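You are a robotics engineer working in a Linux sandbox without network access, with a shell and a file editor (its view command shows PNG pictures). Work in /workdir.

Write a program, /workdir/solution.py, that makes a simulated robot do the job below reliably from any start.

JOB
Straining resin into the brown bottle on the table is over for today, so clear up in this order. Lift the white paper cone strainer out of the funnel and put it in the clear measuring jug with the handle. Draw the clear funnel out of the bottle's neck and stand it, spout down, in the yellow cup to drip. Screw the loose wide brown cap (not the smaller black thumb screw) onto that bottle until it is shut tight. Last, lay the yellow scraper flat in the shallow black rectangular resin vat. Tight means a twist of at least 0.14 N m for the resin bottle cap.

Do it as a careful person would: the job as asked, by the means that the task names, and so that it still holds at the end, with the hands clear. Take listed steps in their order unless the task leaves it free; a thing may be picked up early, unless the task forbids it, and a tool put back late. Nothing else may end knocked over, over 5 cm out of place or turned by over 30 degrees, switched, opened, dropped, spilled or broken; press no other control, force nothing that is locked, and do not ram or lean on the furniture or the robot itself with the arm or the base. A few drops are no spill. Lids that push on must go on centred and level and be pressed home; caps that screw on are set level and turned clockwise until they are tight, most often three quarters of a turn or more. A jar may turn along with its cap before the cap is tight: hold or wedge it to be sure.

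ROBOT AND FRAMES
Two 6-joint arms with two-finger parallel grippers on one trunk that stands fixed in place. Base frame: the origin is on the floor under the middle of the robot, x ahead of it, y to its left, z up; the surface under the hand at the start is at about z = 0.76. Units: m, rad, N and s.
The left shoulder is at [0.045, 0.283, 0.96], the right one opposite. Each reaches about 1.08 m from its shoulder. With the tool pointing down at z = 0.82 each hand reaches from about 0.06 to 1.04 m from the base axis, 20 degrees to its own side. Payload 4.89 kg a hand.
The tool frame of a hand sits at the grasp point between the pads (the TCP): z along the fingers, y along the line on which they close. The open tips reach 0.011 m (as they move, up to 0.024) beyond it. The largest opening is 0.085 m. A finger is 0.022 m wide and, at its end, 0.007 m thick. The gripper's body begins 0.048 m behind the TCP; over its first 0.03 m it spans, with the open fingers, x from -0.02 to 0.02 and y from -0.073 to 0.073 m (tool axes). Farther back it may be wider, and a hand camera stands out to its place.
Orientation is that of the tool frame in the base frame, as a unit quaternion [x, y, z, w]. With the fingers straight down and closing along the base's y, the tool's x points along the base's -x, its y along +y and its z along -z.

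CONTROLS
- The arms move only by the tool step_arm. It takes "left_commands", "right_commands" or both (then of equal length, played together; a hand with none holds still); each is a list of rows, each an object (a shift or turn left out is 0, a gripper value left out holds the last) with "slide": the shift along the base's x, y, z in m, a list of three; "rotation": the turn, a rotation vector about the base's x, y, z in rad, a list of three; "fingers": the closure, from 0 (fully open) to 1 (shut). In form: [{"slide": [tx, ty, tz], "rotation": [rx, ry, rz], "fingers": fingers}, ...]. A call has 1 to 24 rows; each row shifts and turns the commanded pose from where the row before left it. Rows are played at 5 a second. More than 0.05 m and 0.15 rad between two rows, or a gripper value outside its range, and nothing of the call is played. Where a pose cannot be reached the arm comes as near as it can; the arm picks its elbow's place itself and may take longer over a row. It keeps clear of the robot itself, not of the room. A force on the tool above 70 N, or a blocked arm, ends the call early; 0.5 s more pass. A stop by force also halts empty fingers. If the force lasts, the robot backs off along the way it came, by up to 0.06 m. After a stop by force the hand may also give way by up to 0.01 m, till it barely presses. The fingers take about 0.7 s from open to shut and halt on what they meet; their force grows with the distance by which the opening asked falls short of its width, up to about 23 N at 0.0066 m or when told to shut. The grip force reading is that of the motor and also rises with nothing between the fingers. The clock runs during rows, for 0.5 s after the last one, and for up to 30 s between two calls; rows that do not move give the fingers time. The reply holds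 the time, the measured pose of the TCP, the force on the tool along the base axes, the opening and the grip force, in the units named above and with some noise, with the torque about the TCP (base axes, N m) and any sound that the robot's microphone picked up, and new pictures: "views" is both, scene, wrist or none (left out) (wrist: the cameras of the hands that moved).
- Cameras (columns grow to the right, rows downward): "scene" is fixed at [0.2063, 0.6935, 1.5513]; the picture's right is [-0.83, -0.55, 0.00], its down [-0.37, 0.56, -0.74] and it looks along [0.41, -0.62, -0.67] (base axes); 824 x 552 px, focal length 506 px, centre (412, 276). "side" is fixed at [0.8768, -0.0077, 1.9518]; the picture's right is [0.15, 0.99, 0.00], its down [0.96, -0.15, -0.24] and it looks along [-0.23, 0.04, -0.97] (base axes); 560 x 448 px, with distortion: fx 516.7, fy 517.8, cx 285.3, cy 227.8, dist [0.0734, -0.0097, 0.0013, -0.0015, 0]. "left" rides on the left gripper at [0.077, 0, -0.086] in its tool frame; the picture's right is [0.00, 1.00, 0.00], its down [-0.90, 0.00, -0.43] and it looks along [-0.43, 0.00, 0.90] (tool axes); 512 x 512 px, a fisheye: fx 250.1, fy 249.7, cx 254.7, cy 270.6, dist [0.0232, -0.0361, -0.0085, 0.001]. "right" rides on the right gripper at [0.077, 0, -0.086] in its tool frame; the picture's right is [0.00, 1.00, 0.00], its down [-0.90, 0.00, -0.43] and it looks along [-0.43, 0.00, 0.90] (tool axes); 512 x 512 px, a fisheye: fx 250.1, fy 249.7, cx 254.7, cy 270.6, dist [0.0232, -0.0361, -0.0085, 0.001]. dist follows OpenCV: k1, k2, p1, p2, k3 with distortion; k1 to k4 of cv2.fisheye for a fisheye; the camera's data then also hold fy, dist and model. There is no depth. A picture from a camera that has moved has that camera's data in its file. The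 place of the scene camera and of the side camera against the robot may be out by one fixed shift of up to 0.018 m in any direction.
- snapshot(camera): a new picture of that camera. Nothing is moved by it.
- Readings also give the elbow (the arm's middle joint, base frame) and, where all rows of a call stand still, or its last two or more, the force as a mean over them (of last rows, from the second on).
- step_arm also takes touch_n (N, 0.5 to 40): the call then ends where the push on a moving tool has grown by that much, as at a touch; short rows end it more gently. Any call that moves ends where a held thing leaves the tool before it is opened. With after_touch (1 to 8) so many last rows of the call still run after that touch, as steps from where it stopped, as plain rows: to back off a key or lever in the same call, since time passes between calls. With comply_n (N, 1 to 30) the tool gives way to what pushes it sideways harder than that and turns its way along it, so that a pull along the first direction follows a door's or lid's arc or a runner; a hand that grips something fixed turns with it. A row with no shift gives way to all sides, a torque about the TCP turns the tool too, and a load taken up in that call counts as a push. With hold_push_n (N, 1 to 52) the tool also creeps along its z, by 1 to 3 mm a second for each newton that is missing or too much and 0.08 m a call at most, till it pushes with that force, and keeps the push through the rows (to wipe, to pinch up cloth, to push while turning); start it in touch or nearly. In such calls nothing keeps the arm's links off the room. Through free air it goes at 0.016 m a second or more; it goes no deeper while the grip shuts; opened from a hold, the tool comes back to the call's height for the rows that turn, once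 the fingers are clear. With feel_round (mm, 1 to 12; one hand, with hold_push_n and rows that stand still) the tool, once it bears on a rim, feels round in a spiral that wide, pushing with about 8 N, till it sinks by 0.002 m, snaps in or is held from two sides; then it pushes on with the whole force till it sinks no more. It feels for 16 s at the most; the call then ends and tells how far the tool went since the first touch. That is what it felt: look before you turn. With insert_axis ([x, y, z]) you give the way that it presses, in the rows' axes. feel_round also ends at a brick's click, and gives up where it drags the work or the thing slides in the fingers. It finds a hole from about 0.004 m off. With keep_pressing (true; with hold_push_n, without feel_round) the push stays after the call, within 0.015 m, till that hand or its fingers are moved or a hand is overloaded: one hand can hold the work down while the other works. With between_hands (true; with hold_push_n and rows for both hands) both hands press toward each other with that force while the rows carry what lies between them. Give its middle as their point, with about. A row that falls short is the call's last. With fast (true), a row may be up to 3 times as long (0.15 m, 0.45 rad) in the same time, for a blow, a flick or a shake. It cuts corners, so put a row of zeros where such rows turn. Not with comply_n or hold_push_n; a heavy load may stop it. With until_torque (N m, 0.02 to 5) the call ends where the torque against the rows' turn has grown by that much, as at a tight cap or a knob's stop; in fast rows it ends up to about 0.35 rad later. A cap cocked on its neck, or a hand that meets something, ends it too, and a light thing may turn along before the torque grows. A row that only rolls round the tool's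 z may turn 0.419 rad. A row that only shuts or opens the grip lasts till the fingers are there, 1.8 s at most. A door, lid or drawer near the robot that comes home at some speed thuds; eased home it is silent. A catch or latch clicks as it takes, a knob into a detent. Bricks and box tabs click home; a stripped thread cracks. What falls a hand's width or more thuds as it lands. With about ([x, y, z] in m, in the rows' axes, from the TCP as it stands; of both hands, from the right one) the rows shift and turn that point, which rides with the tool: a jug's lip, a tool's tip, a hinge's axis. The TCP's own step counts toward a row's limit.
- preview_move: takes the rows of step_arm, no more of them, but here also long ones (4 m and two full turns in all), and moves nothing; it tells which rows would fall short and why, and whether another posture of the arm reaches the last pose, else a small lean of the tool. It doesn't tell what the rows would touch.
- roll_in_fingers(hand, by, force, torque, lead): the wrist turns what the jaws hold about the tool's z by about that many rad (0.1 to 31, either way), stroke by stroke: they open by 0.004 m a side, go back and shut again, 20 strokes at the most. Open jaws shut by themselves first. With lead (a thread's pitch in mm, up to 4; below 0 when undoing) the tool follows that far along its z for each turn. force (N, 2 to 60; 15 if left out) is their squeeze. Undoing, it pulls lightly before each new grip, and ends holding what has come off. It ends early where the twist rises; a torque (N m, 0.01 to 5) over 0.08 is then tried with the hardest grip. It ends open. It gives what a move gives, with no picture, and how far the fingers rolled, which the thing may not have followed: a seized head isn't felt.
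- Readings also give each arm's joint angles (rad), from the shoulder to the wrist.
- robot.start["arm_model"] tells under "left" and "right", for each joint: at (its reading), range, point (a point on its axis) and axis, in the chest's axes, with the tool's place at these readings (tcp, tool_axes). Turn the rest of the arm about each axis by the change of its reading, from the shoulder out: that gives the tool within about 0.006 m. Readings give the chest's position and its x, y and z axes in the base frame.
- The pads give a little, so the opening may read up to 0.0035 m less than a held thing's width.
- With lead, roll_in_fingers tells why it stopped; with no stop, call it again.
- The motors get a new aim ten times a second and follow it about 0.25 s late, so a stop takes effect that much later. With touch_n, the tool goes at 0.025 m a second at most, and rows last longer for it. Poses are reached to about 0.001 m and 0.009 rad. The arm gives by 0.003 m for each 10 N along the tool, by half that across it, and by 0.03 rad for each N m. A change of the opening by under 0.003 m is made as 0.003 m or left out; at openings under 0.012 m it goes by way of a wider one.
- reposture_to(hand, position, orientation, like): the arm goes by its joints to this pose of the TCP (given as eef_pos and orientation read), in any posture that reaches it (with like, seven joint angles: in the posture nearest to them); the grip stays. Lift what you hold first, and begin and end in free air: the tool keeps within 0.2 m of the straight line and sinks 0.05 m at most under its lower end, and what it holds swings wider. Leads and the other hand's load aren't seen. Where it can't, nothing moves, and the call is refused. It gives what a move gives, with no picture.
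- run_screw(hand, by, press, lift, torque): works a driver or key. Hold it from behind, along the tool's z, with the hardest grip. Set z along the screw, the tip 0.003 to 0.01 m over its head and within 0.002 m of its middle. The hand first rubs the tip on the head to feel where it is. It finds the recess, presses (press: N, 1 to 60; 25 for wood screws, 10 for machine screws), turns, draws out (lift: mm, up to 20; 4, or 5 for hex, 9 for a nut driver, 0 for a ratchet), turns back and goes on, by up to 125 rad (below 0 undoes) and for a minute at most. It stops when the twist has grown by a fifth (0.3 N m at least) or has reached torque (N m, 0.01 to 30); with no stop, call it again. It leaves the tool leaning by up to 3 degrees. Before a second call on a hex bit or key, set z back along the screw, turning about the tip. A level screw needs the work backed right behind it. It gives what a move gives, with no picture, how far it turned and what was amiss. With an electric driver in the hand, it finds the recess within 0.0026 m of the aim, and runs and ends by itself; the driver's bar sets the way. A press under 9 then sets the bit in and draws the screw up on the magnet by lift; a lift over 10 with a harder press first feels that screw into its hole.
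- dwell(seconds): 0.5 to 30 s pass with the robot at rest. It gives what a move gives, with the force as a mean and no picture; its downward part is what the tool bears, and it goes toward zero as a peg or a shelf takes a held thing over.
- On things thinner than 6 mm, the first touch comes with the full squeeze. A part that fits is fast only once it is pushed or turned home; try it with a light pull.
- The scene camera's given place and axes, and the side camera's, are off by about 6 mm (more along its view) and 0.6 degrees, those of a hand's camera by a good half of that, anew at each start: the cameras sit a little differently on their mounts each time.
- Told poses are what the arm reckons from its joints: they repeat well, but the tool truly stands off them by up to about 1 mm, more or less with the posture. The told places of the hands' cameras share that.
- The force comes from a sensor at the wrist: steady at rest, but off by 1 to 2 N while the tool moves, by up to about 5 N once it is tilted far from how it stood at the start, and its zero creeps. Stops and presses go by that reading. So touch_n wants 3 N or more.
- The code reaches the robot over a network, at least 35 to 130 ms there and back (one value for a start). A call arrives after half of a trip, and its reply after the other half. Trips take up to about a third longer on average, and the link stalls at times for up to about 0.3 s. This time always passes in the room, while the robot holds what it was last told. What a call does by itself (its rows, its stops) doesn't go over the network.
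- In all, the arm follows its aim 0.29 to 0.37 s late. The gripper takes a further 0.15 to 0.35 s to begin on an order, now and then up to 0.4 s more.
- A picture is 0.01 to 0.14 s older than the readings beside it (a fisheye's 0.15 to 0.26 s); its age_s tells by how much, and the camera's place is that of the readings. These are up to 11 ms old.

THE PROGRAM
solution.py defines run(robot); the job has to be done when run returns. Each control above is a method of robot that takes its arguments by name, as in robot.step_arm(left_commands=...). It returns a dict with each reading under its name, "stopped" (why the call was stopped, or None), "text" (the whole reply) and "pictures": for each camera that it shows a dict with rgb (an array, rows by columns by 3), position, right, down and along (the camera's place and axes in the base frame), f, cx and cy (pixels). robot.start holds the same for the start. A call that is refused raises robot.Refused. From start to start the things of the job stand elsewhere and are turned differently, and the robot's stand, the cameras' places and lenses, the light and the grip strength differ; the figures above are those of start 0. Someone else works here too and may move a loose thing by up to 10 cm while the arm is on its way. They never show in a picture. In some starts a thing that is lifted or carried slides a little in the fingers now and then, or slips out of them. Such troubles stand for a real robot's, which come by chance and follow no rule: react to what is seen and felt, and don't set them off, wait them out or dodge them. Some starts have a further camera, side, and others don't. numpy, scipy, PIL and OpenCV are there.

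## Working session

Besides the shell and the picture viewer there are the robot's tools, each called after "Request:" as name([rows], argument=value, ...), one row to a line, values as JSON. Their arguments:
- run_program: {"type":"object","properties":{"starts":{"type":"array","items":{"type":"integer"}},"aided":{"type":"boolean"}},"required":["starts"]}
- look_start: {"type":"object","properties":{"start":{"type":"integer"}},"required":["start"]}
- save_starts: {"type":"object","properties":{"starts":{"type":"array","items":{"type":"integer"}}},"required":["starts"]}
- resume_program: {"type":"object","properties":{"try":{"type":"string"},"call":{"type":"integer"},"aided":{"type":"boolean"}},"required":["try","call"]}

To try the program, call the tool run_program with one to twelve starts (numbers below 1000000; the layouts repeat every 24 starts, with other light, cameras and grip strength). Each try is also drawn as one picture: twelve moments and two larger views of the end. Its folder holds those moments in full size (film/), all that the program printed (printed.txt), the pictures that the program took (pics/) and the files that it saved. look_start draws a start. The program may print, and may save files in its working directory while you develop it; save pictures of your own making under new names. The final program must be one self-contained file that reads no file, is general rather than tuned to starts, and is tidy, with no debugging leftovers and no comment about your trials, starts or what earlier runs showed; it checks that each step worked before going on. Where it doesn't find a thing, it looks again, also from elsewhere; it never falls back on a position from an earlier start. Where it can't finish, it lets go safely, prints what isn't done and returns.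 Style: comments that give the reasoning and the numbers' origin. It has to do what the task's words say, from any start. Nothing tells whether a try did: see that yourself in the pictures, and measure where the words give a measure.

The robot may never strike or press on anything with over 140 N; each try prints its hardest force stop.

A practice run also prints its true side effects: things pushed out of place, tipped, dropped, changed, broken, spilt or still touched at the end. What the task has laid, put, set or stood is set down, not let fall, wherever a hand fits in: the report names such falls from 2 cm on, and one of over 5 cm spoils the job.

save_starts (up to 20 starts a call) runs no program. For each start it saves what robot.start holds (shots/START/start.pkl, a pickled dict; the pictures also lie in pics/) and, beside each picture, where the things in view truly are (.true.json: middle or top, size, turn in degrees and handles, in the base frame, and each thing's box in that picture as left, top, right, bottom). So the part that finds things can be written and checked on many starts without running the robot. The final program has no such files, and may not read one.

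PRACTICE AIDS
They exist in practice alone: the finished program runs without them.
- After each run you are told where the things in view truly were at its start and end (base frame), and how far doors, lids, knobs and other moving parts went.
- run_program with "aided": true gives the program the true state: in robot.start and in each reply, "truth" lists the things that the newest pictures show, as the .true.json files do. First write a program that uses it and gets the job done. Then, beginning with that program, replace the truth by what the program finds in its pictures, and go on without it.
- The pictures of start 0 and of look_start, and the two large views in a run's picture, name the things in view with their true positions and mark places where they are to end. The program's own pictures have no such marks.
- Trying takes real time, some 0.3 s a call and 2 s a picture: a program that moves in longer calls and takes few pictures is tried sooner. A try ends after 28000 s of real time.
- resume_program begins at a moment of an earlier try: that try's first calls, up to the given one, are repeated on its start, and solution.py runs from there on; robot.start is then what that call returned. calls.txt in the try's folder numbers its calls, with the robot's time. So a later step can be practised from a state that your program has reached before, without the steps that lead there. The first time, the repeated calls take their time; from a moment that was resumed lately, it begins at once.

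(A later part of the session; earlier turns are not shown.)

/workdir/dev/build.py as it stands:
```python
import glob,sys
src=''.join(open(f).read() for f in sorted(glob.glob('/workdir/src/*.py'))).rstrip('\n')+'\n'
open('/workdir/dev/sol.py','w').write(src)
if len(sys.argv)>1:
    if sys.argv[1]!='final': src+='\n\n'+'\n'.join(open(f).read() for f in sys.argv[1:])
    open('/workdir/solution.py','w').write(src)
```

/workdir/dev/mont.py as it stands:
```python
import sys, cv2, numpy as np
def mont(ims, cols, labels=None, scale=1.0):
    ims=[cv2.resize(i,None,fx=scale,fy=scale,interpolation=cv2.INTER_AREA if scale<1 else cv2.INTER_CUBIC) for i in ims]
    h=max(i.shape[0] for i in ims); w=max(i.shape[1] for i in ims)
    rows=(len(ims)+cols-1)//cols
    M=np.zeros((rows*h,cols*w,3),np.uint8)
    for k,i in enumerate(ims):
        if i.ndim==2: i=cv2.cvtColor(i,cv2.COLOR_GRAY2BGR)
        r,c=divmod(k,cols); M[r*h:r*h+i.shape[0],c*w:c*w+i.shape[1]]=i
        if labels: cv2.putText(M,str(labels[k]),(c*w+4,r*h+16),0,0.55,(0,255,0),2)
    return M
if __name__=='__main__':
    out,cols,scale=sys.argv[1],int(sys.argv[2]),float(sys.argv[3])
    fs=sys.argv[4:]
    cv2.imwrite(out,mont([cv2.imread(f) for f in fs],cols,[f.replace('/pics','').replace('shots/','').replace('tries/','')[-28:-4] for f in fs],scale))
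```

Request:
run_program(starts=[48,49,51,53,54,58], aided=true)

```text
start 48: the program ran to its end; ended at 545 s after 115 calls; force stops 0; side effects: none; picture: runs/034_start48/film.png
truly, at the start (base frame, m): paint strainer middle [0.846, 0.03, 0.98], turned -44.0 degrees; measuring jug middle [0.587, 0.436, 0.832], turned 121.0 degrees; funnel middle [0.849, 0.027, 0.934], turned -44.0 degrees; plastic beaker top [0.521, -0.29, 0.764], turned -41.0 degrees; grey resin bottle middle [0.846, 0.03, 0.844], turned -86.0 degrees; plastic scraper middle [0.627, 0.021, 0.765], turned -131.0 degrees; vat top [0.688, -0.312, 0.764], turned 106.0 degrees; plastic cup middle [0.521, -0.29, 0.81], turned -41.0 degrees
truly, at the end (base frame, m): paint strainer middle [0.594, 0.423, 0.889], turned -39.0 degrees; measuring jug middle [0.587, 0.436, 0.832], turned 121.0 degrees; funnel middle [0.784, 0.257, 0.782], turned -50.0 degrees; plastic beaker top [0.521, -0.29, 0.764], turned -41.0 degrees; grey resin bottle middle [0.846, 0.03, 0.844], turned -85.0 degrees; plastic scraper middle [0.627, 0.021, 0.765], turned -131.0 degrees; vat top [0.688, -0.312, 0.764], turned 106.0 degrees; plastic cup middle [0.521, -0.29, 0.81], turned -41.0 degrees
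truly, parts that move: spray trigger turns from 0 (shut) to 26 (open) degrees: -0 at the start, -0 to -0 on the way, -0 at the end; easel back leg turns from 0 (shut) to 34 (open) degrees: -0 at the start, -0 to -0 on the way, -0 at the end; printer carriage slides from -88 (shut) to 55 (open) mm: -0 at the start, -0 to -0 on the way, -0 at the end; right vat clamp turns from 0 (shut) to 90 (open) degrees: 0 at the start, 0 to 0 on the way, 0 at the end; left vat clamp turns from 0 (shut) to 90 (open) degrees: 0 at the start, 0 to 0 on the way, 0 at the end; printer clean button slides from 0 (shut) to 2 (open) mm: -0 at the start, -0 to -0 on the way, -0 at the end; printer print button slides from 0 (shut) to 2 (open) mm: -0 at the start, -0 to -0 on the way, -0 at the end; printer power switch slides from 0 (shut) to 9 (open) mm: -0 at the start, -0 to -0 on the way, -0 at the end
Not done, because no hand can get at the funnel: stand the funnel in the cup; screw the cap onto the bottle; lay the scraper in the vat; take the hands away

start 49: the program ran to its end; ended at 808 s after 294 calls; force stops 0; side effects: resin bottle/cap was dropped, not set down; picture: runs/034_start49/film.png
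truly, at the start (base frame, m): paint strainer middle [0.739, 0.117, 0.98], turned -51.0 degrees; measuring jug middle [0.509, 0.161, 0.832], turned -89.0 degrees; funnel middle [0.742, 0.114, 0.934], turned -51.0 degrees; plastic beaker top [0.5, -0.067, 0.764], turned -57.0 degrees; grey resin bottle middle [0.739, 0.117, 0.844], turned -92.0 degrees; plastic scraper middle [0.795, -0.07, 0.765], turned -63.0 degrees; vat top [0.72, -0.272, 0.764], turned 47.0 degrees; plastic cup middle [0.5, -0.067, 0.81], turned -57.0 degrees
truly, at the end (base frame, m): paint strainer middle [0.509, 0.174, 0.891], turned -51.0 degrees; measuring jug middle [0.509, 0.161, 0.832], turned -89.0 degrees; funnel middle [0.5, -0.069, 0.835], turned -48.0 degrees; plastic beaker top [0.498, -0.071, 0.764], turned -58.0 degrees; grey resin bottle middle [0.739, 0.116, 0.844], turned -89.0 degrees; plastic scraper middle [0.721, -0.271, 0.767], turned -132.0 degrees; vat top [0.72, -0.272, 0.764], turned 47.0 degrees; wash tub lid middle [0.765, -0.512, 0.852], turned -90.0 degrees
truly, parts that move: spray trigger turns from 0 (shut) to 26 (open) degrees: -0 at the start, -0 to -0 on the way, -0 at the end; easel back leg turns from 0 (shut) to 34 (open) degrees: -0 at the start, -0 to -0 on the way, -0 at the end; lamp swing arm turns from 0 (shut) to 80 (open) degrees: 0 at the start, 0 to 0 on the way, 0 at the end; right vat clamp turns from 0 (shut) to 90 (open) degrees: 0 at the start, 0 to 0 on the way, 0 at the end; printer power switch slides from 0 (shut) to 9 (open) mm: -0 at the start, -0 to -0 on the way, -0 at the end; printer print button slides from 0 (shut) to 2 (open) mm: -0 at the start, -0 to -0 on the way, -0 at the end; printer clean button slides from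 0 (shut) to 2 (open) mm: -0 at the start, -0 to -0 on the way, -0 at the end; middle table drawer slides from 0 (shut) to 330 (open) mm: 0 at the start, 0 to 0 on the way, 0 at the end

start 51: the program ran to its end; ended at 875 s after 213 calls; force stops 0; side effects: funnel was dropped, not set down; resin bottle/cap was dropped, not set down; picture: runs/034_start51/film.png
truly, at the start (base frame, m): paint strainer middle [0.814, 0.066, 0.98], turned -145.0 degrees; measuring jug middle [0.658, 0.497, 0.832], turned -165.0 degrees; funnel middle [0.81, 0.063, 0.934], turned -145.0 degrees; plastic beaker top [0.659, 0.065, 0.764], turned 150.0 degrees; grey resin bottle middle [0.814, 0.066, 0.844], turned 173.0 degrees; plastic scraper middle [0.757, -0.112, 0.765], turned 126.0 degrees; vat top [0.885, -0.307, 0.764], turned 5.0 degrees; plastic cup middle [0.659, 0.065, 0.81], turned 150.0 degrees
truly, at the end (base frame, m): paint strainer middle [0.671, 0.5, 0.889], turned -143.0 degrees; measuring jug middle [0.658, 0.497, 0.832], turned -165.0 degrees; funnel middle [0.647, 0.077, 0.835], turned -163.0 degrees; plastic beaker top [0.649, 0.072, 0.764], turned 150.0 degrees; grey resin bottle middle [0.809, 0.054, 0.844], turned 176.0 degrees; plastic scraper middle [0.757, -0.112, 0.765], turned 126.0 degrees; vat top [0.885, -0.307, 0.764], turned 5.0 degrees
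truly, parts that move: spray trigger turns from 0 (shut) to 26 (open) degrees: -0 at the start, -0 to -0 on the way, -0 at the end; left vat clamp turns from 0 (shut) to 90 (open) degrees: 0 at the start, 0 to 0 on the way, 0 at the end; easel back leg turns from 0 (shut) to 34 (open) degrees: -0 at the start, -0 to -0 on the way, -0 at the end; printer carriage slides from -88 (shut) to 55 (open) mm: -0 at the start, -0 to -0 on the way, -0 at the end; right vat clamp turns from 0 (shut) to 90 (open) degrees: 0 at the start, 0 to 0 on the way, 0 at the end; printer power switch slides from 0 (shut) to 9 (open) mm: -0 at the start, -0 to -0 on the way, -0 at the end; middle table drawer slides from 0 (shut) to 330 (open) mm: 0 at the start, 0 to 0 on the way, 0 at the end; left table drawer slides from 0 (shut) to 330 (open) mm: 0 at the start, 0 to 0 on the way, 0 at the end
Not done, because the cap has slipped out of the fingers: screw the cap onto the bottle; lay the scraper in the vat; take the hands away

start 53: the program ran to its end; ended at 302 s after 104 calls; force stops 0; side effects: funnel is still touched; picture: runs/034_start53/film.png
truly, at the start (base frame, m): paint strainer middle [0.754, 0.099, 0.98], turned -164.0 degrees; measuring jug middle [0.501, 0.224, 0.832], turned -94.0 degrees; funnel middle [0.75, 0.098, 0.934], turned -164.0 degrees; plastic beaker top [0.643, 0.099, 0.764], turned -160.0 degrees; grey resin bottle middle [0.754, 0.099, 0.844], turned 154.0 degrees; plastic scraper middle [0.693, -0.083, 0.765], turned -129.0 degrees; vat top [0.555, -0.34, 0.764], turned 149.0 degrees; plastic cup middle [0.643, 0.099, 0.81], turned -160.0 degrees
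truly, at the end (base frame, m): paint strainer middle [0.501, 0.24, 0.89], turned -161.0 degrees; measuring jug middle [0.501, 0.224, 0.832], turned -94.0 degrees; funnel middle [0.448, 0.427, 1.108], turned -147.0 degrees; plastic beaker top [0.643, 0.099, 0.764], turned -160.0 degrees; grey resin bottle middle [0.754, 0.099, 0.844], turned 154.0 degrees; plastic scraper middle [0.693, -0.083, 0.765], turned -129.0 degrees; vat top [0.555, -0.34, 0.764], turned 149.0 degrees; resin vat middle [0.555, -0.34, 0.773], turned 149.0 degrees; wash tub lid middle [0.765, -0.462, 0.852], turned -90.0 degrees
truly, parts that move: spray trigger turns from 0 (shut) to 26 (open) degrees: -0 at the start, -0 to -0 on the way, -0 at the end; easel back leg turns from 0 (shut) to 34 (open) degrees: -0 at the start, -0 to -0 on the way, -0 at the end; left vat clamp turns from 0 (shut) to 90 (open) degrees: 0 at the start, 0 to 0 on the way, 0 at the end; printer carriage slides from -88 (shut) to 55 (open) mm: -0 at the start, -0 to -0 on the way, -0 at the end; right vat clamp turns from 0 (shut) to 90 (open) degrees: 0 at the start, 0 to 0 on the way, 0 at the end; printer home button slides from 0 (shut) to 2 (open) mm: -0 at the start, -0 to -0 on the way, -0 at the end; printer clean button slides from 0 (shut) to 2 (open) mm: -0 at the start, -0 to -0 on the way, -0 at the end; printer print button slides from 0 (shut) to 2 (open) mm: -0 at the start, -0 to -0 on the way, -0 at the end
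Not done, because the right arm fell short: stand the funnel in the cup; screw the cap onto the bottle; lay the scraper in the vat; take the hands away

start 54: the program ran to its end; ended at 618 s after 150 calls; force stops 0; side effects: funnel was dropped, not set down; picture: runs/034_start54/film.png
truly, at the start (base frame, m): paint strainer middle [0.896, 0.055, 0.98], turned -154.0 degrees; measuring jug middle [0.68, 0.134, 0.832], turned 165.0 degrees; funnel middle [0.892, 0.053, 0.934], turned -154.0 degrees; plastic beaker top [0.564, -0.018, 0.764], turned -52.0 degrees; grey resin bottle middle [0.896, 0.055, 0.844], turned 164.0 degrees; plastic scraper middle [0.945, -0.206, 0.765], turned -156.0 degrees; vat top [0.654, -0.296, 0.764], turned 145.0 degrees; plastic cup middle [0.564, -0.018, 0.81], turned -52.0 degrees
truly, at the end (base frame, m): paint strainer middle [0.693, 0.129, 0.891], turned -160.0 degrees; measuring jug middle [0.68, 0.134, 0.832], turned 165.0 degrees; funnel middle [0.676, -0.312, 0.816], turned -179.0 degrees; plastic beaker top [0.563, -0.018, 0.764], turned -49.0 degrees; grey resin bottle middle [0.896, 0.055, 0.844], turned 165.0 degrees; plastic scraper middle [0.945, -0.206, 0.765], turned -156.0 degrees; vat top [0.654, -0.296, 0.764], turned 145.0 degrees
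truly, parts that move: spray trigger turns from 0 (shut) to 26 (open) degrees: -0 at the start, -0 to -0 on the way, -0 at the end; printer carriage slides from -88 (shut) to 55 (open) mm: -0 at the start, -0 to -0 on the way, -0 at the end; right vat clamp turns from 0 (shut) to 90 (open) degrees: 0 at the start, 0 to 0 on the way, 0 at the end; left vat clamp turns from 0 (shut) to 90 (open) degrees: 0 at the start, 0 to 0 on the way, 0 at the end; printer clean button slides from 0 (shut) to 2 (open) mm: -0 at the start, -0 to -0 on the way, -0 at the end; printer print button slides from 0 (shut) to 2 (open) mm: -0 at the start, -0 to -0 on the way, -0 at the end; printer power switch slides from 0 (shut) to 9 (open) mm: -0 at the start, -0 to -0 on the way, -0 at the end; easel back leg turns from 0 (shut) to 34 (open) degrees: -0 at the start, -0 to -0 on the way, -0 at the end
Not done, because the funnel is not where it was: stand the funnel in the cup; screw the cap onto the bottle; lay the scraper in the vat; take the hands away

start 58: the program ran to its end; ended at 681 s after 233 calls; force stops 0; side effects: funnel was dropped, not set down; resin bottle/cap was dropped, not set down; picture: runs/034_start58/film.png
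truly, at the start (base frame, m): paint strainer middle [0.85, 0.05, 0.98], turned 145.0 degrees; measuring jug middle [0.559, 0.284, 0.832], turned 79.0 degrees; funnel middle [0.846, 0.052, 0.934], turned 145.0 degrees; plastic beaker top [0.507, 0.061, 0.764], turned -3.0 degrees; grey resin bottle middle [0.85, 0.05, 0.844], turned 104.0 degrees; plastic scraper middle [0.746, 0.014, 0.765], turned -75.0 degrees; vat top [0.837, -0.293, 0.764], turned 14.0 degrees; plastic cup middle [0.507, 0.061, 0.81], turned -3.0 degrees
truly, at the end (base frame, m): paint strainer middle [0.554, 0.269, 0.891], turned 140.0 degrees; measuring jug middle [0.559, 0.284, 0.832], turned 79.0 degrees; funnel middle [0.504, 0.063, 0.835], turned 118.0 degrees; plastic beaker top [0.506, 0.062, 0.764], turned 3.0 degrees; grey resin bottle middle [0.852, 0.052, 0.844], turned 106.0 degrees; plastic scraper middle [0.837, -0.293, 0.767], turned -166.0 degrees; vat top [0.837, -0.293, 0.764], turned 14.0 degrees; wash tub lid middle [0.765, -0.512, 0.852], turned -90.0 degrees
truly, parts that move: spray trigger turns from 0 (shut) to 26 (open) degrees: -0 at the start, -0 to -0 on the way, -0 at the end; easel back leg turns from 0 (shut) to 34 (open) degrees: -0 at the start, -0 to -0 on the way, -0 at the end; printer carriage slides from -88 (shut) to 55 (open) mm: -0 at the start, -0 to -0 on the way, -0 at the end; left vat clamp turns from 0 (shut) to 90 (open) degrees: 0 at the start, 0 to 0 on the way, 0 at the end; right vat clamp turns from 0 (shut) to 90 (open) degrees: 0 at the start, 0 to 0 on the way, 0 at the end; printer clean button slides from 0 (shut) to 2 (open) mm: -0 at the start, -0 to -0 on the way, -0 at the end; printer print button slides from 0 (shut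) to 2 (open) mm: -0 at the start, -0 to -0 on the way, -0 at the end; printer up button slides from 0 (shut) to 2 (open) mm: -0 at the start, -0 to -0 on the way, -0 at the end
```

```bash
cd /workdir && python dev/lg.py 034 | cut -c1-220 | head -150
```

```text
== 034_start48
   #17 t65 funnel_seated () -> False [0.902, 1.003] [0.21 0.58 0.29 0.  ]
   #46 NOTE forced drop funnel [0.792 0.036 1.026]
   #46 bring (left 0.088) RAISED Trouble('the funnel has slipped out of the fingers')
   #52 t150 search (funnel 0.450) -> False NOTE funnel [0.792, 0.036, 0.76] tilt 0 yaw 0 | err [11, -225, 21] tilt 66 yaw -50.0 [(0.76, 0.71), (0.31, 0.89)] cpu 8.1
   #57 t175 search (funnel 0.450) -> False NOTE funnel [0.792, 0.036, 0.76] tilt 0 yaw 0 | err [11, -225, 21] tilt 66 yaw -50.0 [(0.31, 0.89), (0.31, 0.86)] cpu 14.6
   #62 t207 search (funnel 0.250) -> False NOTE funnel [0.792, 0.036, 0.76] tilt 0 yaw 0 | err [11, -225, 21] tilt 66 yaw -50.0 [(0.28, 0.88), (0.28, 0.85)] cpu 22.3
   #62 recover () RAISED Trouble('the funnel was not found again')
   #69 t252 search (funnel 0.450) -> False NOTE funnel [0.792, 0.036, 0.76] tilt 0 yaw 0 | err [11, -225, 21] tilt 66 yaw -50.0 [(0.33, 0.89), (0.33, 0.86)] cpu 7.9
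   #74 t277 search (funnel 0.450) -> False NOTE funnel [0.792, 0.036, 0.76] tilt 0 yaw 0 | err [11, -225, 21] tilt 66 yaw -50.0 [(0.31, 0.89), (0.31, 0.86)] cpu 16.3
   #79 t310 search (funnel 0.250) -> False NOTE funnel [0.792, 0.036, 0.76] tilt 0 yaw 0 | err [11, -225, 21] tilt 66 yaw -50.0 [(0.28, 0.88), (0.28, 0.85)] cpu 25.2
   #86 t358 search (funnel 0.450) -> False NOTE funnel [0.792, 0.036, 0.76] tilt 0 yaw 0 | err [11, -225, 21] tilt 66 yaw -50.0 [(0.3, 0.89), (0.3, 0.87)] cpu 7.7
   #91 t382 search (funnel 0.450) -> False NOTE funnel [0.792, 0.036, 0.76] tilt 0 yaw 0 | err [11, -225, 21] tilt 66 yaw -50.0 [(0.31, 0.89), (0.31, 0.85)] cpu 14.7
   #96 t414 search (funnel 0.250) -> False NOTE funnel [0.792, 0.036, 0.76] tilt 0 yaw 0 | err [11, -225, 21] tilt 66 yaw -50.0 [(0.29, 0.88), (0.29, 0.84)] cpu 23.0
   #103 t459 search (funnel 0.450) -> False NOTE funnel [0.792, 0.036, 0.76] tilt 0 yaw 0 | err [11, -225, 21] tilt 66 yaw -50.0 [(0.3, 0.88), (0.3, 0.86)] cpu 7.6
   #108 t483 search (funnel 0.450) -> False NOTE funnel [0.792, 0.036, 0.76] tilt 0 yaw 0 | err [11, -225, 21] tilt 66 yaw -50.0 [(0.3, 0.88), (0.3, 0.85)] cpu 14.5
   #113 t515 search (funnel 0.250) -> True NOTE funnel [1.135, 0.038, 0.76] tilt 60 yaw -150 | err [336, -190, 0] tilt 66 yaw -50.0 [(0.28, 0.88), (0.28, 0.84)] cpu 22.3
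   #113 plan_pick (funnel) RAISED Trouble('no hand can get at the funnel')
   #115 plan_pick (funnel) RAISED Trouble('no hand can get at the funnel')
   plan stra:l funn:l
== 034_start49
   #42 NOTE forced drop funnel [ 0.504 -0.064  0.886]
   #42 bring (left 0.088) RAISED Trouble('the funnel has slipped out of the fingers')
   #48 t137 search (funnel 0.450) -> True NOTE funnel [0.526, 0.002, 0.846] tilt 180 yaw -0 | err [2, 1, 0] tilt 180 yaw -19.0 [(0.65, 0.96), (0.36, 0.92)] cpu 7.5
      sup [0. 0.] funnel [0.524, 0.002, 0.846] tilt 180 yaw -0 | err [0, 0, 0] tilt 180 yaw -19.0 []
   #55 spot (funnel (.)) RAISED Trouble('the funnel is not where it was')
   #62 t181 search (funnel 0.450) -> True NOTE funnel [0.526, 0.002, 0.846] tilt 180 yaw -0 | err [2, 1, 0] tilt 180 yaw -19.0 [(0.36, 0.93), (0.36, 0.9)] cpu 7.3
   #73 NOTE forced drop funnel [ 0.608 -0.112  1.008]
   #73 hand_over (right) RAISED Trouble('the funnel has slipped out of the fingers')
   #79 t234 search (funnel 0.450) -> True NOTE funnel [0.576, -0.092, 0.846] tilt 180 yaw -0 | err [2, 0, 0] tilt 180 yaw -42.0 [(0.36, 0.92), (0.36, 0.89)] cpu 8.2
   #123 NOTE forced drop cap [0.657 0.118 1.056]
   #123 bring (right 0.040) RAISED Trouble('the cap has slipped out of the fingers')
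   #129 t360 search (cap 0.450) -> True NOTE cap [0.67, 0.074, 0.76] tilt 0 yaw -0 | err [1, 1, 0] tilt 0 yaw -87.0 [(0.51, 0.87), (0.42, 0.74)] cpu 20.6
   #140 NOTE forced drop cap [0.742 0.118 0.972]
   #140 bring (right 0.040) RAISED Trouble('the cap has slipped out of the fingers')
   #146 t424 search (cap 0.450) -> True NOTE cap [0.681, 0.085, 0.781] tilt 180 yaw 0 | err [3, 2, -1] tilt 180 yaw -13.0 [(0.32, 0.84), (0.32, 0.76)] cpu 17.1
   #157 NOTE forced drop cap [ 0.63  -0.044  0.993]
   #157 hand_over (right) RAISED Trouble('the cap has slipped out of the fingers')
   #163 t485 search (cap 0.450) -> True NOTE cap [0.592, -0.056, 0.781] tilt 180 yaw 0 | err [1, 1, -1] tilt 180 yaw -112.0 [(0.33, 0.83), (0.33, 0.75)] cpu 17.4
   #225 move (cap) RAISED Trouble('the cap does not rest properly in the bottle')
   #229 t634 grip (left cap . 0.066) -> False w 0.0648
   #231 t636 spot (cap) -> 0.701 cap [0.74, 0.118, 0.92] tilt 2 yaw 126 | err [-1, 2, 5] tilt 0 yaw -122.0
   #233 t640 spot (cap) -> 0.688 cap [0.739, 0.119, 0.921] tilt 4 yaw 126 | err [-3, 3, 6] tilt 0 yaw -122.0
   #235 t643 spot (cap) -> 0.603 cap [0.738, 0.119, 0.921] tilt 4 yaw 126 | err [-4, 3, 6] tilt 0 yaw -122.0
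   plan stra:l funn:l funn:r funn:r HANDOVER funn:l funn:r HANDOVER cap:r cap:r cap:r HANDOVER cap:l cap:r HANDOVER cap:l cap:l left:l9.8 righ:r4.5 roll7.5 scra:r
== 034_start51
   #17 t62 funnel_seated () -> False [0.904, 1.006] [0.17 0.35 0.51 0.55]
   #46 NOTE forced drop funnel [0.683 0.065 0.949]
   #46 bring (left 0.088) RAISED Trouble('the funnel has slipped out of the fingers')
   #52 t145 search (funnel 0.450) -> True NOTE funnel [0.743, 0.111, 0.766] tilt 66 yaw -15 | err [0, -1, 2] tilt 66 yaw -180.0 [(0.46, 0.76), (0.37, 0.94)] cpu 8.6
   #63 NOTE forced drop funnel [0.735 0.083 0.871]
   #63 bring (left 0.088) RAISED Trouble('the funnel has slipped out of the fingers')
   #69 t192 search (funnel 0.450) -> True NOTE funnel [0.74, 0.113, 0.766] tilt 66 yaw -15 | err [-2, -1, 3] tilt 66 yaw -178.0 [(0.26, 0.94), (0.26, 0.9)] cpu 7.8
   #104 NOTE forced drop cap [ 0.802 -0.089  0.974]
   #104 bring (right 0.040) RAISED Trouble('the cap has slipped out of the fingers')
   #110 t283 search (cap 0.450) -> False NOTE cap [0.802, -0.089, 0.76] tilt 0 yaw 0 | err [32, -120, -11] tilt 90 yaw -31.0 [(0.79, 0.73), (0.79, 0.69)] cpu 19.8
   #115 t319 search (cap 0.450) -> False NOTE cap [0.802, -0.089, 0.76] tilt 0 yaw 0 [(0.8, 0.78), (0.8, 0.68)] cpu 42.5
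   #120 t365 search (cap 0.250) -> True NOTE cap [0.775, 0.041, 0.781] tilt 90 yaw -32 [(0.78, 0.65), (0.78, 0.62)] cpu 57.8
   #131 NOTE forced drop cap [0.675 0.053 0.998]
   #131 bring (right 0.040) RAISED Trouble('the cap has slipped out of the fingers')
   #137 t439 search (cap 0.450) -> False NOTE cap [0.675, 0.053, 0.76] tilt 0 yaw 0 | err [26, -22, -87] tilt 172 yaw -174.0 [(0.36, 0.75), (0.43, 0.58)] cpu 19.4
   #142 t474 search (cap 0.450) -> False NOTE cap [0.675, 0.053, 0.76] tilt 0 yaw 0 | err [26, -22, -87] tilt 172 yaw -174.0 [(0.39, 0.8), (0.39, 0.74)] cpu 37.7
   #147 t520 search (cap 0.250) -> False NOTE cap [0.675, 0.053, 0.76] tilt 0 yaw 0 | err [26, -22, -87] tilt 172 yaw -174.0 [(0.35, 0.77), (0.48, 0.54)] cpu 55.4
   #147 recover () RAISED Trouble('the cap was not found again')
   #154 t572 search (cap 0.450) -> False NOTE cap [0.675, 0.053, 0.76] tilt 0 yaw 0 | err [26, -22, -87] tilt 172 yaw -174.0 [(0.47, 0.72), (0.47, 0.67)] cpu 18.9
   #159 t606 search (cap 0.450) -> False NOTE cap [0.675, 0.053, 0.76] tilt 0 yaw 0 | err [26, -22, -87] tilt 172 yaw -174.0 [(0.37, 0.78), (0.37, 0.71)] cpu 38.2
   #164 t652 search (cap 0.250) -> False NOTE cap [0.675, 0.053, 0.76] tilt 0 yaw 0 | err [26, -22, -87] tilt 172 yaw -174.0 [(0.34, 0.76), (0.48, 0.52)] cpu 51.9
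   #171 t704 search (cap 0.450) -> False NOTE cap [0.675, 0.053, 0.76] tilt 0 yaw 0 | err [26, -22, -87] tilt 172 yaw -174.0 [(0.51, 0.74), (0.51, 0.69)] cpu 18.2
   #176 t737 search (cap 0.450) -> False NOTE cap [0.675, 0.053, 0.76] tilt 0 yaw 0 | err [26, -22, -87] tilt 172 yaw -174.0 [(0.56, 0.79), (0.56, 0.76)] cpu 37.3
   #181 t784 search (cap 0.250) -> True NOTE cap [0.807, 0.062, 0.907] tilt 15 yaw 1 | err [160, -14, 60] tilt 172 yaw -174.0 [(0.43, 0.53), (0.31, 0.72)] cpu 54.5
   #184 t822 spot (cap) -> 0.396 cap [0.813, 0.061, 0.93] tilt 165 yaw 0 | err [161, -14, 62] tilt 172 yaw -174.0
   #184 t822 grip (left cap . 0.066) -> False w 0.0645
   #186 t824 spot (cap) -> 0.439 cap [0.814, 0.061, 0.93] tilt 165 yaw -0 | err [162, -14, 61] tilt 172 yaw -174.0
   #188 t827 spot (cap) -> 0.392 cap [0.81, 0.06, 0.908] tilt 14 yaw -1 | err [163, -15, 61] tilt 172 yaw -174.0
   #189 t829 grip (left cap . 0.066) -> False w 0.0645
   #191 t830 spot (cap) -> 0.427 cap [0.81, 0.059, 0.905] tilt 16 yaw -1 | err [164, -15, 58] tilt 172 yaw -174.0
   #193 t834 spot (cap) -> 0.415 cap [0.81, 0.06, 0.907] tilt 18 yaw -2 | err [164, -13, 59] tilt 172 yaw -174.0
   #195 t837 spot (cap) -> 0.385 cap [0.81, 0.062, 0.907] tilt 15 yaw -1 | err [163, -12, 60] tilt 172 yaw -174.0
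   #198 grip (left cap . 0.066) RAISED Trouble('the fingers missed the cap')
   #201 t852 spot (cap) -> 0.456 cap [0.809, 0.063, 0.901] tilt 17 yaw -2 | err [163, -11, 54] tilt 172 yaw -174.0
   #203 t856 spot (cap) -> 0.479 cap [0.821, 0.066, 0.915] tilt 168 yaw -1 | err [169, -9, 46] tilt 172 yaw -174.0
   #204 t857 grip (left cap . 0.066) -> False w 0.0651
   #206 t860 spot (cap) -> 0.559 cap [0.818, 0.062, 0.914] tilt 166 yaw -1 | err [167, -14, 46] tilt 172 yaw -174.0
   #208 t863 spot (cap) -> 0.636 cap [0.823, 0.055, 0.905] tilt 167 yaw -1 | err [172, -20, 36] tilt 172 yaw -174.0
   #210 t867 spot (cap) -> 0.706 cap [0.826, 0.055, 0.908] tilt 174 yaw -1 | err [176, -20, 39] tilt 172 yaw -174.0
   #212 move (cap) RAISED Trouble('the cap has slipped out of the fingers')
   plan stra:l funn:l funn:l funn:l cap:r cap:r cap:l cap:l cap:l cap:l cap:l
== 034_start53
   #42 NOTE forced drop funnel [0.728 0.1   1.009]
   #42 bring (left 0.088) RAISED Trouble('the funnel has slipped out of the fingers')
   #48 t132 search (funnel 0.450) -> True NOTE funnel [0.718, 0.249, 0.846] tilt 180 yaw -0 | err [1, 0, 0] tilt 180 yaw -179.0 [(0.4, 0.92), (0.4, 0.9)] cpu 8.2
   #59 NOTE forced drop funnel [0.697 0.225 1.038]
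   #59 hand_over (left) RAISED Trouble('the funnel has slipped out of the fingers')
   #65 t179 search (funnel 0.450) -> True NOTE funnel [0.686, 0.167, 0.846] tilt 180 yaw 0 | err [1, 0, 0] tilt 180 yaw 165.0 [(0.38, 0.92), (0.38, 0.9)] cpu 8.3
   #80 step_arm STOP ['right hand out of reach, approached as far as the arm can: row 11 (row 11: joint 4 at its end (1 is at the shoulder); short by 0.038 m and 0.07 rad)'] [[0.5, 0.022, 1.13]]
   #80 hand_over (left) RAISED Trouble('the right arm fell short')
   #81 step_arm STOP ['right hand out of reach, approached as far as the arm can: row 1 (row 1: joint 4 at its end (1 is at the shoulder); short by 0.009 m and 0.017 rad)'] [[0.498, 0.018, 1.13]]
   #90 step_arm STOP ['right hand out of reach, approached as far as the arm can: row 3 (row 3: joint 4 at its end (1 is at the shoulder); short by 0.024 m and 0.105 rad)'] [[0.586, -0.032, 1.08]]
   #90 hand_over (left) RAISED Trouble('the right arm fell short')
   #100 step_arm STOP ['right hand out of reach, approached as far as the arm can: row 9 (row 9: joint 4 at its end (1 is at the shoulder); short by 0.035 m and 0.105 rad)'] [[0.548, -0.075, 1.121]]
   #100 hand_over (left) RAISED Trouble('the right arm fell short')
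   #102 set_down (left) RAISED NoWay('the left arm has no clear way')
   plan stra:l funn:l funn:l HANDOVER funn:l funn:r HANDOVER funn:r HANDOVER funn:r HANDOVER
== 034_start54
   #17 t63 funnel_seated () -> False [0.914, 1.006] [0.23 0.28 0.23 0.26]
   #45 NOTE forced drop funnel [ 0.563 -0.018  1.008]
   #45 bring (left 0.088) RAISED Trouble('the funnel has slipped out of the fingers')
   #51 t139 search (funnel 0.450) -> True NOTE funnel [0.671, 0.04, 0.766] tilt 66 yaw -6 | err [-1, 1, 2] tilt 66 yaw 180.0 [(0.79, 0.71), (0.49, 0.94)] cpu 8.4
   #62 NOTE forced drop funnel [ 0.635 -0.125  0.959]
   #62 bring (right 0.088) RAISED Trouble('the funnel has slipped out of the fingers')
   #68 t190 search (funnel 0.450) -> False NOTE funnel [0.635, -0.125, 0.76] tilt 0 yaw 0 | err [-42, 185, -13] tilt 161 yaw -178.0 [(0.5, 0.94), (0.5, 0.92)] cpu 8.1
   #73 t214 search (funnel 0.450) -> False NOTE funnel [0.635, -0.125, 0.76] tilt 0 yaw 0 | err [-42, 185, -13] tilt 161 yaw -178.0 [(0.49, 0.93), (0.49, 0.91)] cpu 16.2
   #78 t247 search (funnel 0.250) -> True NOTE funnel [0.752, -0.328, 0.757] tilt 61 yaw -108 | err [40, -7, -38] tilt 161 yaw -178.0 [(0.48, 0.92), (0.48, 0.86)] cpu 24.7
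   #81 t282 spot (funnel) -> 0.384 funnel [0.755, -0.326, 0.755] tilt 63 yaw -108 | err [42, -4, -41] tilt 161 yaw -178.0
      sup [0.31 0.31] funnel [0.755, -0.326, 0.755] tilt 63 yaw -108 | err [37, 0, -41] tilt 161 yaw -178.0 []
   #83 spot (funnel (.)) RAISED Trouble('the funnel is not where it was')
   #90 t304 search (funnel 0.450) -> False NOTE funnel [0.755, -0.326, 0.755] tilt 63 yaw -108 | err [38, -1, -41] tilt 161 yaw -178.0 [(0.35, 0.76), (0.23, 0.94)] cpu 8.2
   #95 t328 search (funnel 0.450) -> False NOTE funnel [0.755, -0.326, 0.755] tilt 63 yaw -108 | err [38, -1, -41] tilt 161 yaw -178.0 [(0.25, 0.93), (0.25, 0.89)] cpu 17.2
   #100 t362 search (funnel 0.250) -> True NOTE funnel [0.749, -0.322, 0.755] tilt 59 yaw -106 | err [34, 1, -38] tilt 161 yaw -178.0 [(0.37, 0.7), (0.23, 0.88)] cpu 23.7
   #103 t396 spot (funnel) -> 0.427 funnel [0.751, -0.321, 0.754] tilt 60 yaw -104 | err [35, 1, -40] tilt 161 yaw -178.0
      sup [0.3 0.3] funnel [0.751, -0.321, 0.754] tilt 60 yaw -104 | err [34, 3, -40] tilt 160 yaw -178.0 []
   #105 spot (funnel (.)) RAISED Trouble('the funnel is not where it was')
   #112 t417 search (funnel 0.450) -> False NOTE funnel [0.751, -0.321, 0.754] tilt 60 yaw -104 | err [35, 1, -40] tilt 161 yaw -178.0 [(0.37, 0.94), (0.37, 0.91)] cpu 7.9
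   #117 t441 search (funnel 0.450) -> False NOTE funnel [0.751, -0.321, 0.754] tilt 60 yaw -104 | err [35, 1, -40] tilt 161 yaw -178.0 [(0.36, 0.93), (0.36, 0.9)] cpu 14.9
   #122 t473 search (funnel 0.250) -> True NOTE funnel [0.747, -0.317, 0.753] tilt 57 yaw -104 | err [32, 4, -40] tilt 161 yaw -178.0 [(0.34, 0.88), (0.34, 0.87)] cpu 22.8
   #125 t505 spot (funnel) -> 0.375 funnel [0.749, -0.31, 0.753] tilt 59 yaw -97 | err [32, 7, -40] tilt 161 yaw -178.0
      sup [0.33 0.33] funnel [0.749, -0.31, 0.753] tilt 59 yaw -97 | err [29, 9, -41] tilt 159 yaw -179.0 []
   #127 spot (funnel (.)) RAISED Trouble('the funnel is not where it was')
   #134 t528 search (funnel 0.450) -> False NOTE funnel [0.749, -0.31, 0.753] tilt 59 yaw -97 | err [31, 6, -40] tilt 161 yaw -179.0 [(0.4, 0.93), (0.4, 0.91)] cpu 8.1
   #139 t552 search (funnel 0.450) -> False NOTE funnel [0.749, -0.31, 0.753] tilt 59 yaw -97 | err [31, 6, -40] tilt 161 yaw -179.0 [(0.3, 0.93), (0.3, 0.9)] cpu 14.9
   #144 t584 search (funnel 0.250) -> True NOTE funnel [0.75, -0.32, 0.755] tilt 57 yaw -106 | err [33, 2, -37] tilt 161 yaw -179.0 [(0.34, 0.91), (0.34, 0.87)] cpu 19.3
   #147 t612 spot (funnel) -> 0.417 funnel [0.748, -0.323, 0.756] tilt 57 yaw -105 | err [32, -1, -36] tilt 161 yaw -179.0
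      sup [0.3 0.3] funnel [0.748, -0.323, 0.756] tilt 57 yaw -105 | err [30, 2, -37] tilt 159 yaw -179.0 []
   #149 spot (funnel (.)) RAISED Trouble('the funnel is not where it was')
   plan stra:l funn:l funn:r funn:r funn:r funn:r funn:r
== 034_start58
   #42 NOTE forced drop funnel [0.694 0.053 1.04 ]
   #42 bring (right 0.088) RAISED Trouble('the funnel has slipped out of the fingers')
   #48 t132 search (funnel 0.450) -> True NOTE funnel [0.689, 0.046, 0.765] tilt 65 yaw 171 | err [-1, 2, 4] tilt 66 yaw 147.0 [(0.43, 0.92), (0.43, 0.88)] cpu 8.2
   #59 NOTE forced drop funnel [0.508 0.061 0.886]
   #59 bring (left 0.088) RAISED Trouble('the funnel has slipped out of the fingers')
   #65 t183 search (funnel 0.450) -> True NOTE funnel [0.508, 0.06, 0.793] tilt 1 yaw 0 | err [0, 0, 1] tilt 1 yaw 115.0 [(0.78, 0.62), (0.26, 0.92)] cpu 6.9
   #99 NOTE forced drop cap [0.819 0.026 0.974]
   #99 bring (right 0.040) RAISED Trouble('the cap has slipped out of the fingers')
   #105 t272 search (cap 0.450) -> True NOTE cap [0.799, -0.018, 0.781] tilt 90 yaw 115 [(0.76, 0.69), (0.76, 0.53)] cpu 17.2
   #117 NOTE forced drop cap [0.565 0.115 0.988]
   #117 hand_over (left) RAISED Trouble('the cap has slipped out of the fingers')
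   #123 t341 search (cap 0.450) -> True NOTE cap [0.636, 0.168, 0.781] tilt 180 yaw 0 | err [1, 0, -1] tilt 180 yaw 180.0 [(0.53, 0.64), (0.53, 0.61)] cpu 18.1
   #135 NOTE forced drop cap [ 0.658 -0.033  0.952]
   #135 hand_over (right) RAISED Trouble('the cap has slipped out of the fingers')
```

```bash
cd /workdir && grep -H "held thing left" runs/*/log.txt | cut -c1-260 | sed 's/step_arm STOP//' | head -50; ls runs | wc -l
```

```text
runs/020_start5/log.txt:#147  ['stopped in row 2 (right hand): the held thing left the tool; the commanded pose is now the measured one'] [[0.555, -0.341, 0.834]]
runs/020_start5/log.txt:#147 bring (right 0.043) RAISED Trouble('the right arm was stopped: stopped in row 2 (right hand): the held thing left the tool; the commanded pose is now the measured one')
runs/020_start5/log.txt:#147 put (right) RAISED Trouble('the right arm was stopped: stopped in row 2 (right hand): the held thing left the tool; the commanded pose is now the measured one')
runs/020_start5/log.txt:#147 move (scraper) RAISED Trouble('the right arm was stopped: stopped in row 2 (right hand): the held thing left the tool; the commanded pose is now the measured one')
runs/020_start7/log.txt:#23  ['stopped in row 5 (right hand): the held thing left the tool; the commanded pose is now the measured one'] [[0.786, -0.177, 1.104]]
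runs/020_start7/log.txt:#23 move (strainer) RAISED Trouble('the right arm was stopped: stopped in row 5 (right hand): the held thing left the tool; the commanded pose is now the measured one')
runs/023_start10/log.txt:stopped in row 12 (left hand): the held thing left the tool; the commanded pose is now the measured one 0.0
86
```

```bash
cd /workdir && cat dev/off.py; ls runs/034_start48 runs/034_start48/film | head -40
```

```text
"offline helpers on the real program"
import sys,os,time,json,glob,pickle; sys.path.insert(0,'/workdir/dev')
os.system('python /workdir/dev/build.py')
import util as U
from sol import *
import sol
from mont import mont
CAM_AXES=np.array([[0,1,0],[-0.9026,0,-0.4305],[-0.4305,0,0.9026]])
def gain_of(f):
    h=os.path.basename(f)[:-4].split('_')[1]; d=os.path.dirname(f); s=d.split('start')[-1].split('/')[0] if 'runs/' in f else None
    g=f'/workdir/shots/{s}/pics/000_{h}.png'; g=g if os.path.exists(g) else f'{d}/000_{h}.png'
    return 82/np.median(cv2.imread(g))
def mkview(f,opening=0.085,mount=np.zeros(6)):
    p=U.load(f); A=np.array([p['right'],p['down'],p['along']]); R=A.T@CAM_AXES
    tool=frame(p['position']-R@np.array([0.077,0,-0.086]),R)
    v=View(p,tool,opening,mount,gain_of(f)); v.rgb=p['rgb']; v.tool=tool; v.name=os.path.basename(f)[:-4]; return v
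def survey(run):
    V={h:[mkview(f) for f in sorted(glob.glob(f'/workdir/runs/{run}/pics/*_{h}.png'))[:6]] for h in SIDE}
    table=table_colour(V['left']+V['right']); c=f'/workdir/runs/{run}/mount.pkl'
    if os.path.exists(c): M=pickle.load(open(c,'rb'))
    else:
        M={h:calibrate(V[h],table) for h in SIDE}; pickle.dump(M,open(c,'wb'))
    for h in SIDE:
        for v in V[h]: v.set_mount(M[h])
    return V['left']+V['right'],table,M
def masked(v):
    im=U.bgr(v.rgb); c,_=cv2.findContours(1-v.clear,cv2.RETR_LIST,cv2.CHAIN_APPROX_NONE); cv2.drawContours(im,c,-1,(0,255,0)); return im
def g8(a,lo,hi): return (np.clip((a-lo)/(hi-lo),0,1)*255).astype(np.uint8)
def flip(a): return np.ascontiguousarray(a[::-1,::-1])
RUNS=['011_start%d'%k for k in (16,14,7,15,6,2)]
def overlay(v,name,pose,size=400,pad=1.25,dots=True):
    sh=SHAPES[name] if isinstance(name,str) else name
    px=v.project(carry(pose,sh.points))[0]; c=(px.max(0)+px.min(0))/2; h=max(np.ptp(px,axis=0).max()/2*pad,12); s=size/(2*h)
    A=np.array([[s,0,size/2-s*c[0]],[0,s,size/2-s*c[1]]]); im=cv2.warpAffine(U.bgr(v.rgb),A,(size,size),flags=cv2.INTER_CUBIC)
    if dots:
        P=v.project(carry(pose,sh.edges(carry(np.linalg.inv(pose),v.eye))[0]))[0]
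        for p in P@A[:,:2].T+A[:,2]: cv2.circle(im,tuple((p*8).round().astype(int)),8,(0,255,0),-1,cv2.LINE_AA,3)
    return im
M0={'left':U.Q0['left'],'right':U.Q0['right']}
def v0(run,name,opening=0.085): return mkview(f'/workdir/runs/{run}/pics/{name}.png',opening,M0[name.split('_')[1]])
class Fake:
    class Refused(Exception): pass
def restore(run,n,hands=None):
    "a Job as it was at picture call n, and its views"
    S=pickle.load(open(f'/workdir/runs/{run}/state.pkl','rb')); st=S[n]; f=Fake(); f.start=dict(st['reading']); j=Job(f)
    j.things,j.load,j.mount=st['things'],st['load'],st['mount']
    if os.path.exists(f'/workdir/runs/{run}/survey.pkl'):
        sv=pickle.load(open(f'/workdir/runs/{run}/survey.pkl','rb')); j.clutter=Clutter.__new__(Clutter); j.clutter.field,j.clutter.origin=sv[1],sv[2]
        if n<=5: j.mount=sv[3]
    j.gain={h:gain_of(f'/workdir/runs/{run}/pics/000_{h}.png') for h in SIDE}
    nums=sorted({os.path.basename(p)[:3] for p in glob.glob(f'/workdir/runs/{run}/pics/*.png')}-{'000'}); i=sorted(S).index(n)
    def off(num): return max(norm(np.array(json.load(open(p))['position'])-carry(j.tool(h),CAMERA)) for h in SIDE for p in glob.glob(f'/workdir/runs/{run}/pics/{num}_{h}.json'))
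    num=min(nums[i:i+1+len(nums)-len(S)],key=lambda x:round(off(x)/0.0004))
    j.reading['pictures']={h:U.load(p) for h in SIDE for p in glob.glob(f'/workdir/runs/{run}/pics/{num}_{h}.png')}
    V=j.views_in_reading(list(j.reading['pictures']))
    for v in V: v.rgb=j.reading['pictures'][v.hand]['rgb']
    return j,V
TN={'strainer':'paint strainer','funnel':'funnel','cup':'plastic cup','jug':'measuring jug','bottle':'grey resin bottle','cap':'resin bottle cap','vat':'resin vat','scraper':'plastic scraper'}
def first_views(run):
    r=f'/workdir/runs/{run}'; sv=pickle.load(open(r+'/survey.pkl','rb'))
    V=[mkview(f,0.085,sv[3][h]) for h in SIDE for f in sorted(glob.glob(f'{r}/pics/*_{h}.png'))[:6]]
    return [v.without([carry(p,bulk_points(n,0.008)) for n,p in sv[0].items() if n in SHAPES]) for v in V]
def truth_of(j): return {x['name']:x for x in j.reading.get('truth') or []}
def ov(v,name,pose,size=400,pad=1.25,focus=None):
    "overlay with the mask's outline; focus: (point, radius)"
    sh=SHAPES[name]
    px=v.project(carry(pose,sh.points) if focus is None else focus[0]+focus[1]*np.r_[np.eye(3),-np.eye(3)])[0]; c=(px.max(0)+px.min(0))/2; h=max(np.ptp(px,axis=0).max()/2*pad,12); s=size/(2*h)
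    A=np.array([[s,0,size/2-s*c[0]],[0,s,size/2-s*c[1]]]); im=cv2.warpAffine(U.bgr(v.rgb),A,(size,size),flags=cv2.INTER_CUBIC); im=(255*(im/255)**0.8).astype(np.uint8)
    m=cv2.warpAffine(v.clear,A,(size,size),flags=cv2.INTER_NEAREST); cv2.drawContours(im,cv2.findContours(1-m,cv2.RETR_LIST,cv2.CHAIN_APPROX_NONE)[0],-1,(255,0,255))
    P=v.project(carry(pose,sh.edges(carry(np.linalg.inv(pose),v.eye))[0]))[0]
    for p in P@A[:,:2].T+A[:,2]: cv2.circle(im,tuple((p*8).round().astype(int)),10,(0,255,0),-1,cv2.LINE_AA,3)
    return im
def sheet(ims,n=4):
    while len(ims)%n: ims.append(ims[0]*0)
    cv2.imwrite('/workdir/out/m1.png',np.vstack([np.hstack(ims[i:i+n]) for i in range(0,len(ims),n)]))
def tour_views(run,n,count=5):
    "the job at call n and the views of the last picture calls"
    S=pickle.load(open(f'/workdir/runs/{run}/state.pkl','rb')); V=[]
    for k in [k for k in sorted(S) if k<=n][-count:]: j,W=restore(run,k); V+=W
    return j,V
runs/034_start48:
calls.txt
film
film.png
log.txt
pics
printed.txt
solution.py
state.pkl
survey.pkl

runs/034_start48/film:
00_0s.png
01_39s.png
02_56s.png
03_86s.png
04_105s.png
05_129s.png
06_163s.png
07_207s.png
08_265s.png
09_379s.png
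10_472s.png
11_545s.png
```

```bash
cd /workdir && for f in runs/02[3-9]*/log.txt runs/03[0-3]*/log.txt; do n=$(grep -n "slipped out" $f | head -1 | cut -d: -f1); [ -z "$n" ] && continue; if grep -q "forced drop" $f; then continue; fi; echo "== $f"; sed -n "$((n-3)),$((n))p" $f | cut -c1-170; grep "search" $f | head -3 | cut -c1-200; done; ls runs | tr '\n' ' '
```

```text
== runs/031_start23/log.txt
#12 t52 spot (strainer) -> 0.747 strainer [0.784, 0.08, 0.918] tilt 0 yaw 159 | err [0, 0, 1] tilt 0 yaw -20.0 
#13 t53 grip (left strainer . 0.030) -> True w 0.0016 
#14 t57 watch (right [0.786, 0.079, 0.96] 0.200) -> None  
#15 move (strainer) RAISED Trouble('the strainer has slipped out of the fingers')
#22 t80 search (strainer 0.450) -> True NOTE strainer [0.785, 0.076, 0.917] tilt 11 yaw 148 | err [1, 1, 0] tilt 12 yaw -32.0 [(0.47, 0.9), (0.47, 0.89)] cpu 6.0
#139 t363 search (scraper 0.450) -> True NOTE scraper [0.787, -0.107, 0.76] tilt 0 yaw -8 | err [0, -1, 0] tilt 0 yaw -7.0 [(0.98, 0.56), (0.45, 0.68)] cpu 2.9
== runs/031_start45/log.txt
#105 t296 spot (scraper) -> 0.828 scraper [0.909, -0.286, 0.76] tilt 0 yaw -93 | err [0, 1, 0] tilt 0 yaw -93.0 
#106 t299 grip (right scraper . 0.050) -> True w 0.0228 cpu 1.3
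#108 t301 check_load (right) -> 0.877 scraper [0.908, -0.292, 0.802] tilt 1 yaw -94 | err [0, 0, 3] tilt 0 yaw -93.0 w 0.0224 
#109 bring (right 0.043) RAISED Trouble('the scraper has slipped out of the fingers')
#115 t321 search (scraper 0.450) -> True NOTE scraper [0.828, -0.349, 0.76] tilt 0 yaw -120 | err [3, 1, 0] tilt 0 yaw -120.0 [(0.97, 0.81), (0.97, 0.8)] cpu 2.7
003_start0 004_start0 005_start0 006_start0 006_start1 006_start20 007_start0 008_start0 009_start0 010_start0 011_start14 011_start15 011_start16 011_start2 011_start6 011_start7 012_start0 013_start0 014_start0 015_start0 016_start0 017_start0 018_start1 018_start2 018_start3 018_start4 018_start5 018_start6 019_start2 019_start3 019_start4 019_start5 019_start6 020_start2 020_start3 020_start4 020_start5 020_start6 020_start7 021_start10 021_start11 021_start12 021_start2 021_start4 021_start7 021_start8 021_start9 022_start13 022_start17 022_start18 022_start19 022_start21 022_start22 023_start10 024_start13 025_start13 026_start22 027_start17 027_start18 027_start19 027_start21 027_start23 031_start23 031_start37 031_start38 031_start39 031_start40 031_start41 031_start43 031_start44 031_start45 031_start46 032_start24 032_start26 032_start28 032_start30 033_start28 033_start30 033_start32 033_start33 034_start48 034_start49 034_start51 034_start53 034_start54 034_start58 
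```

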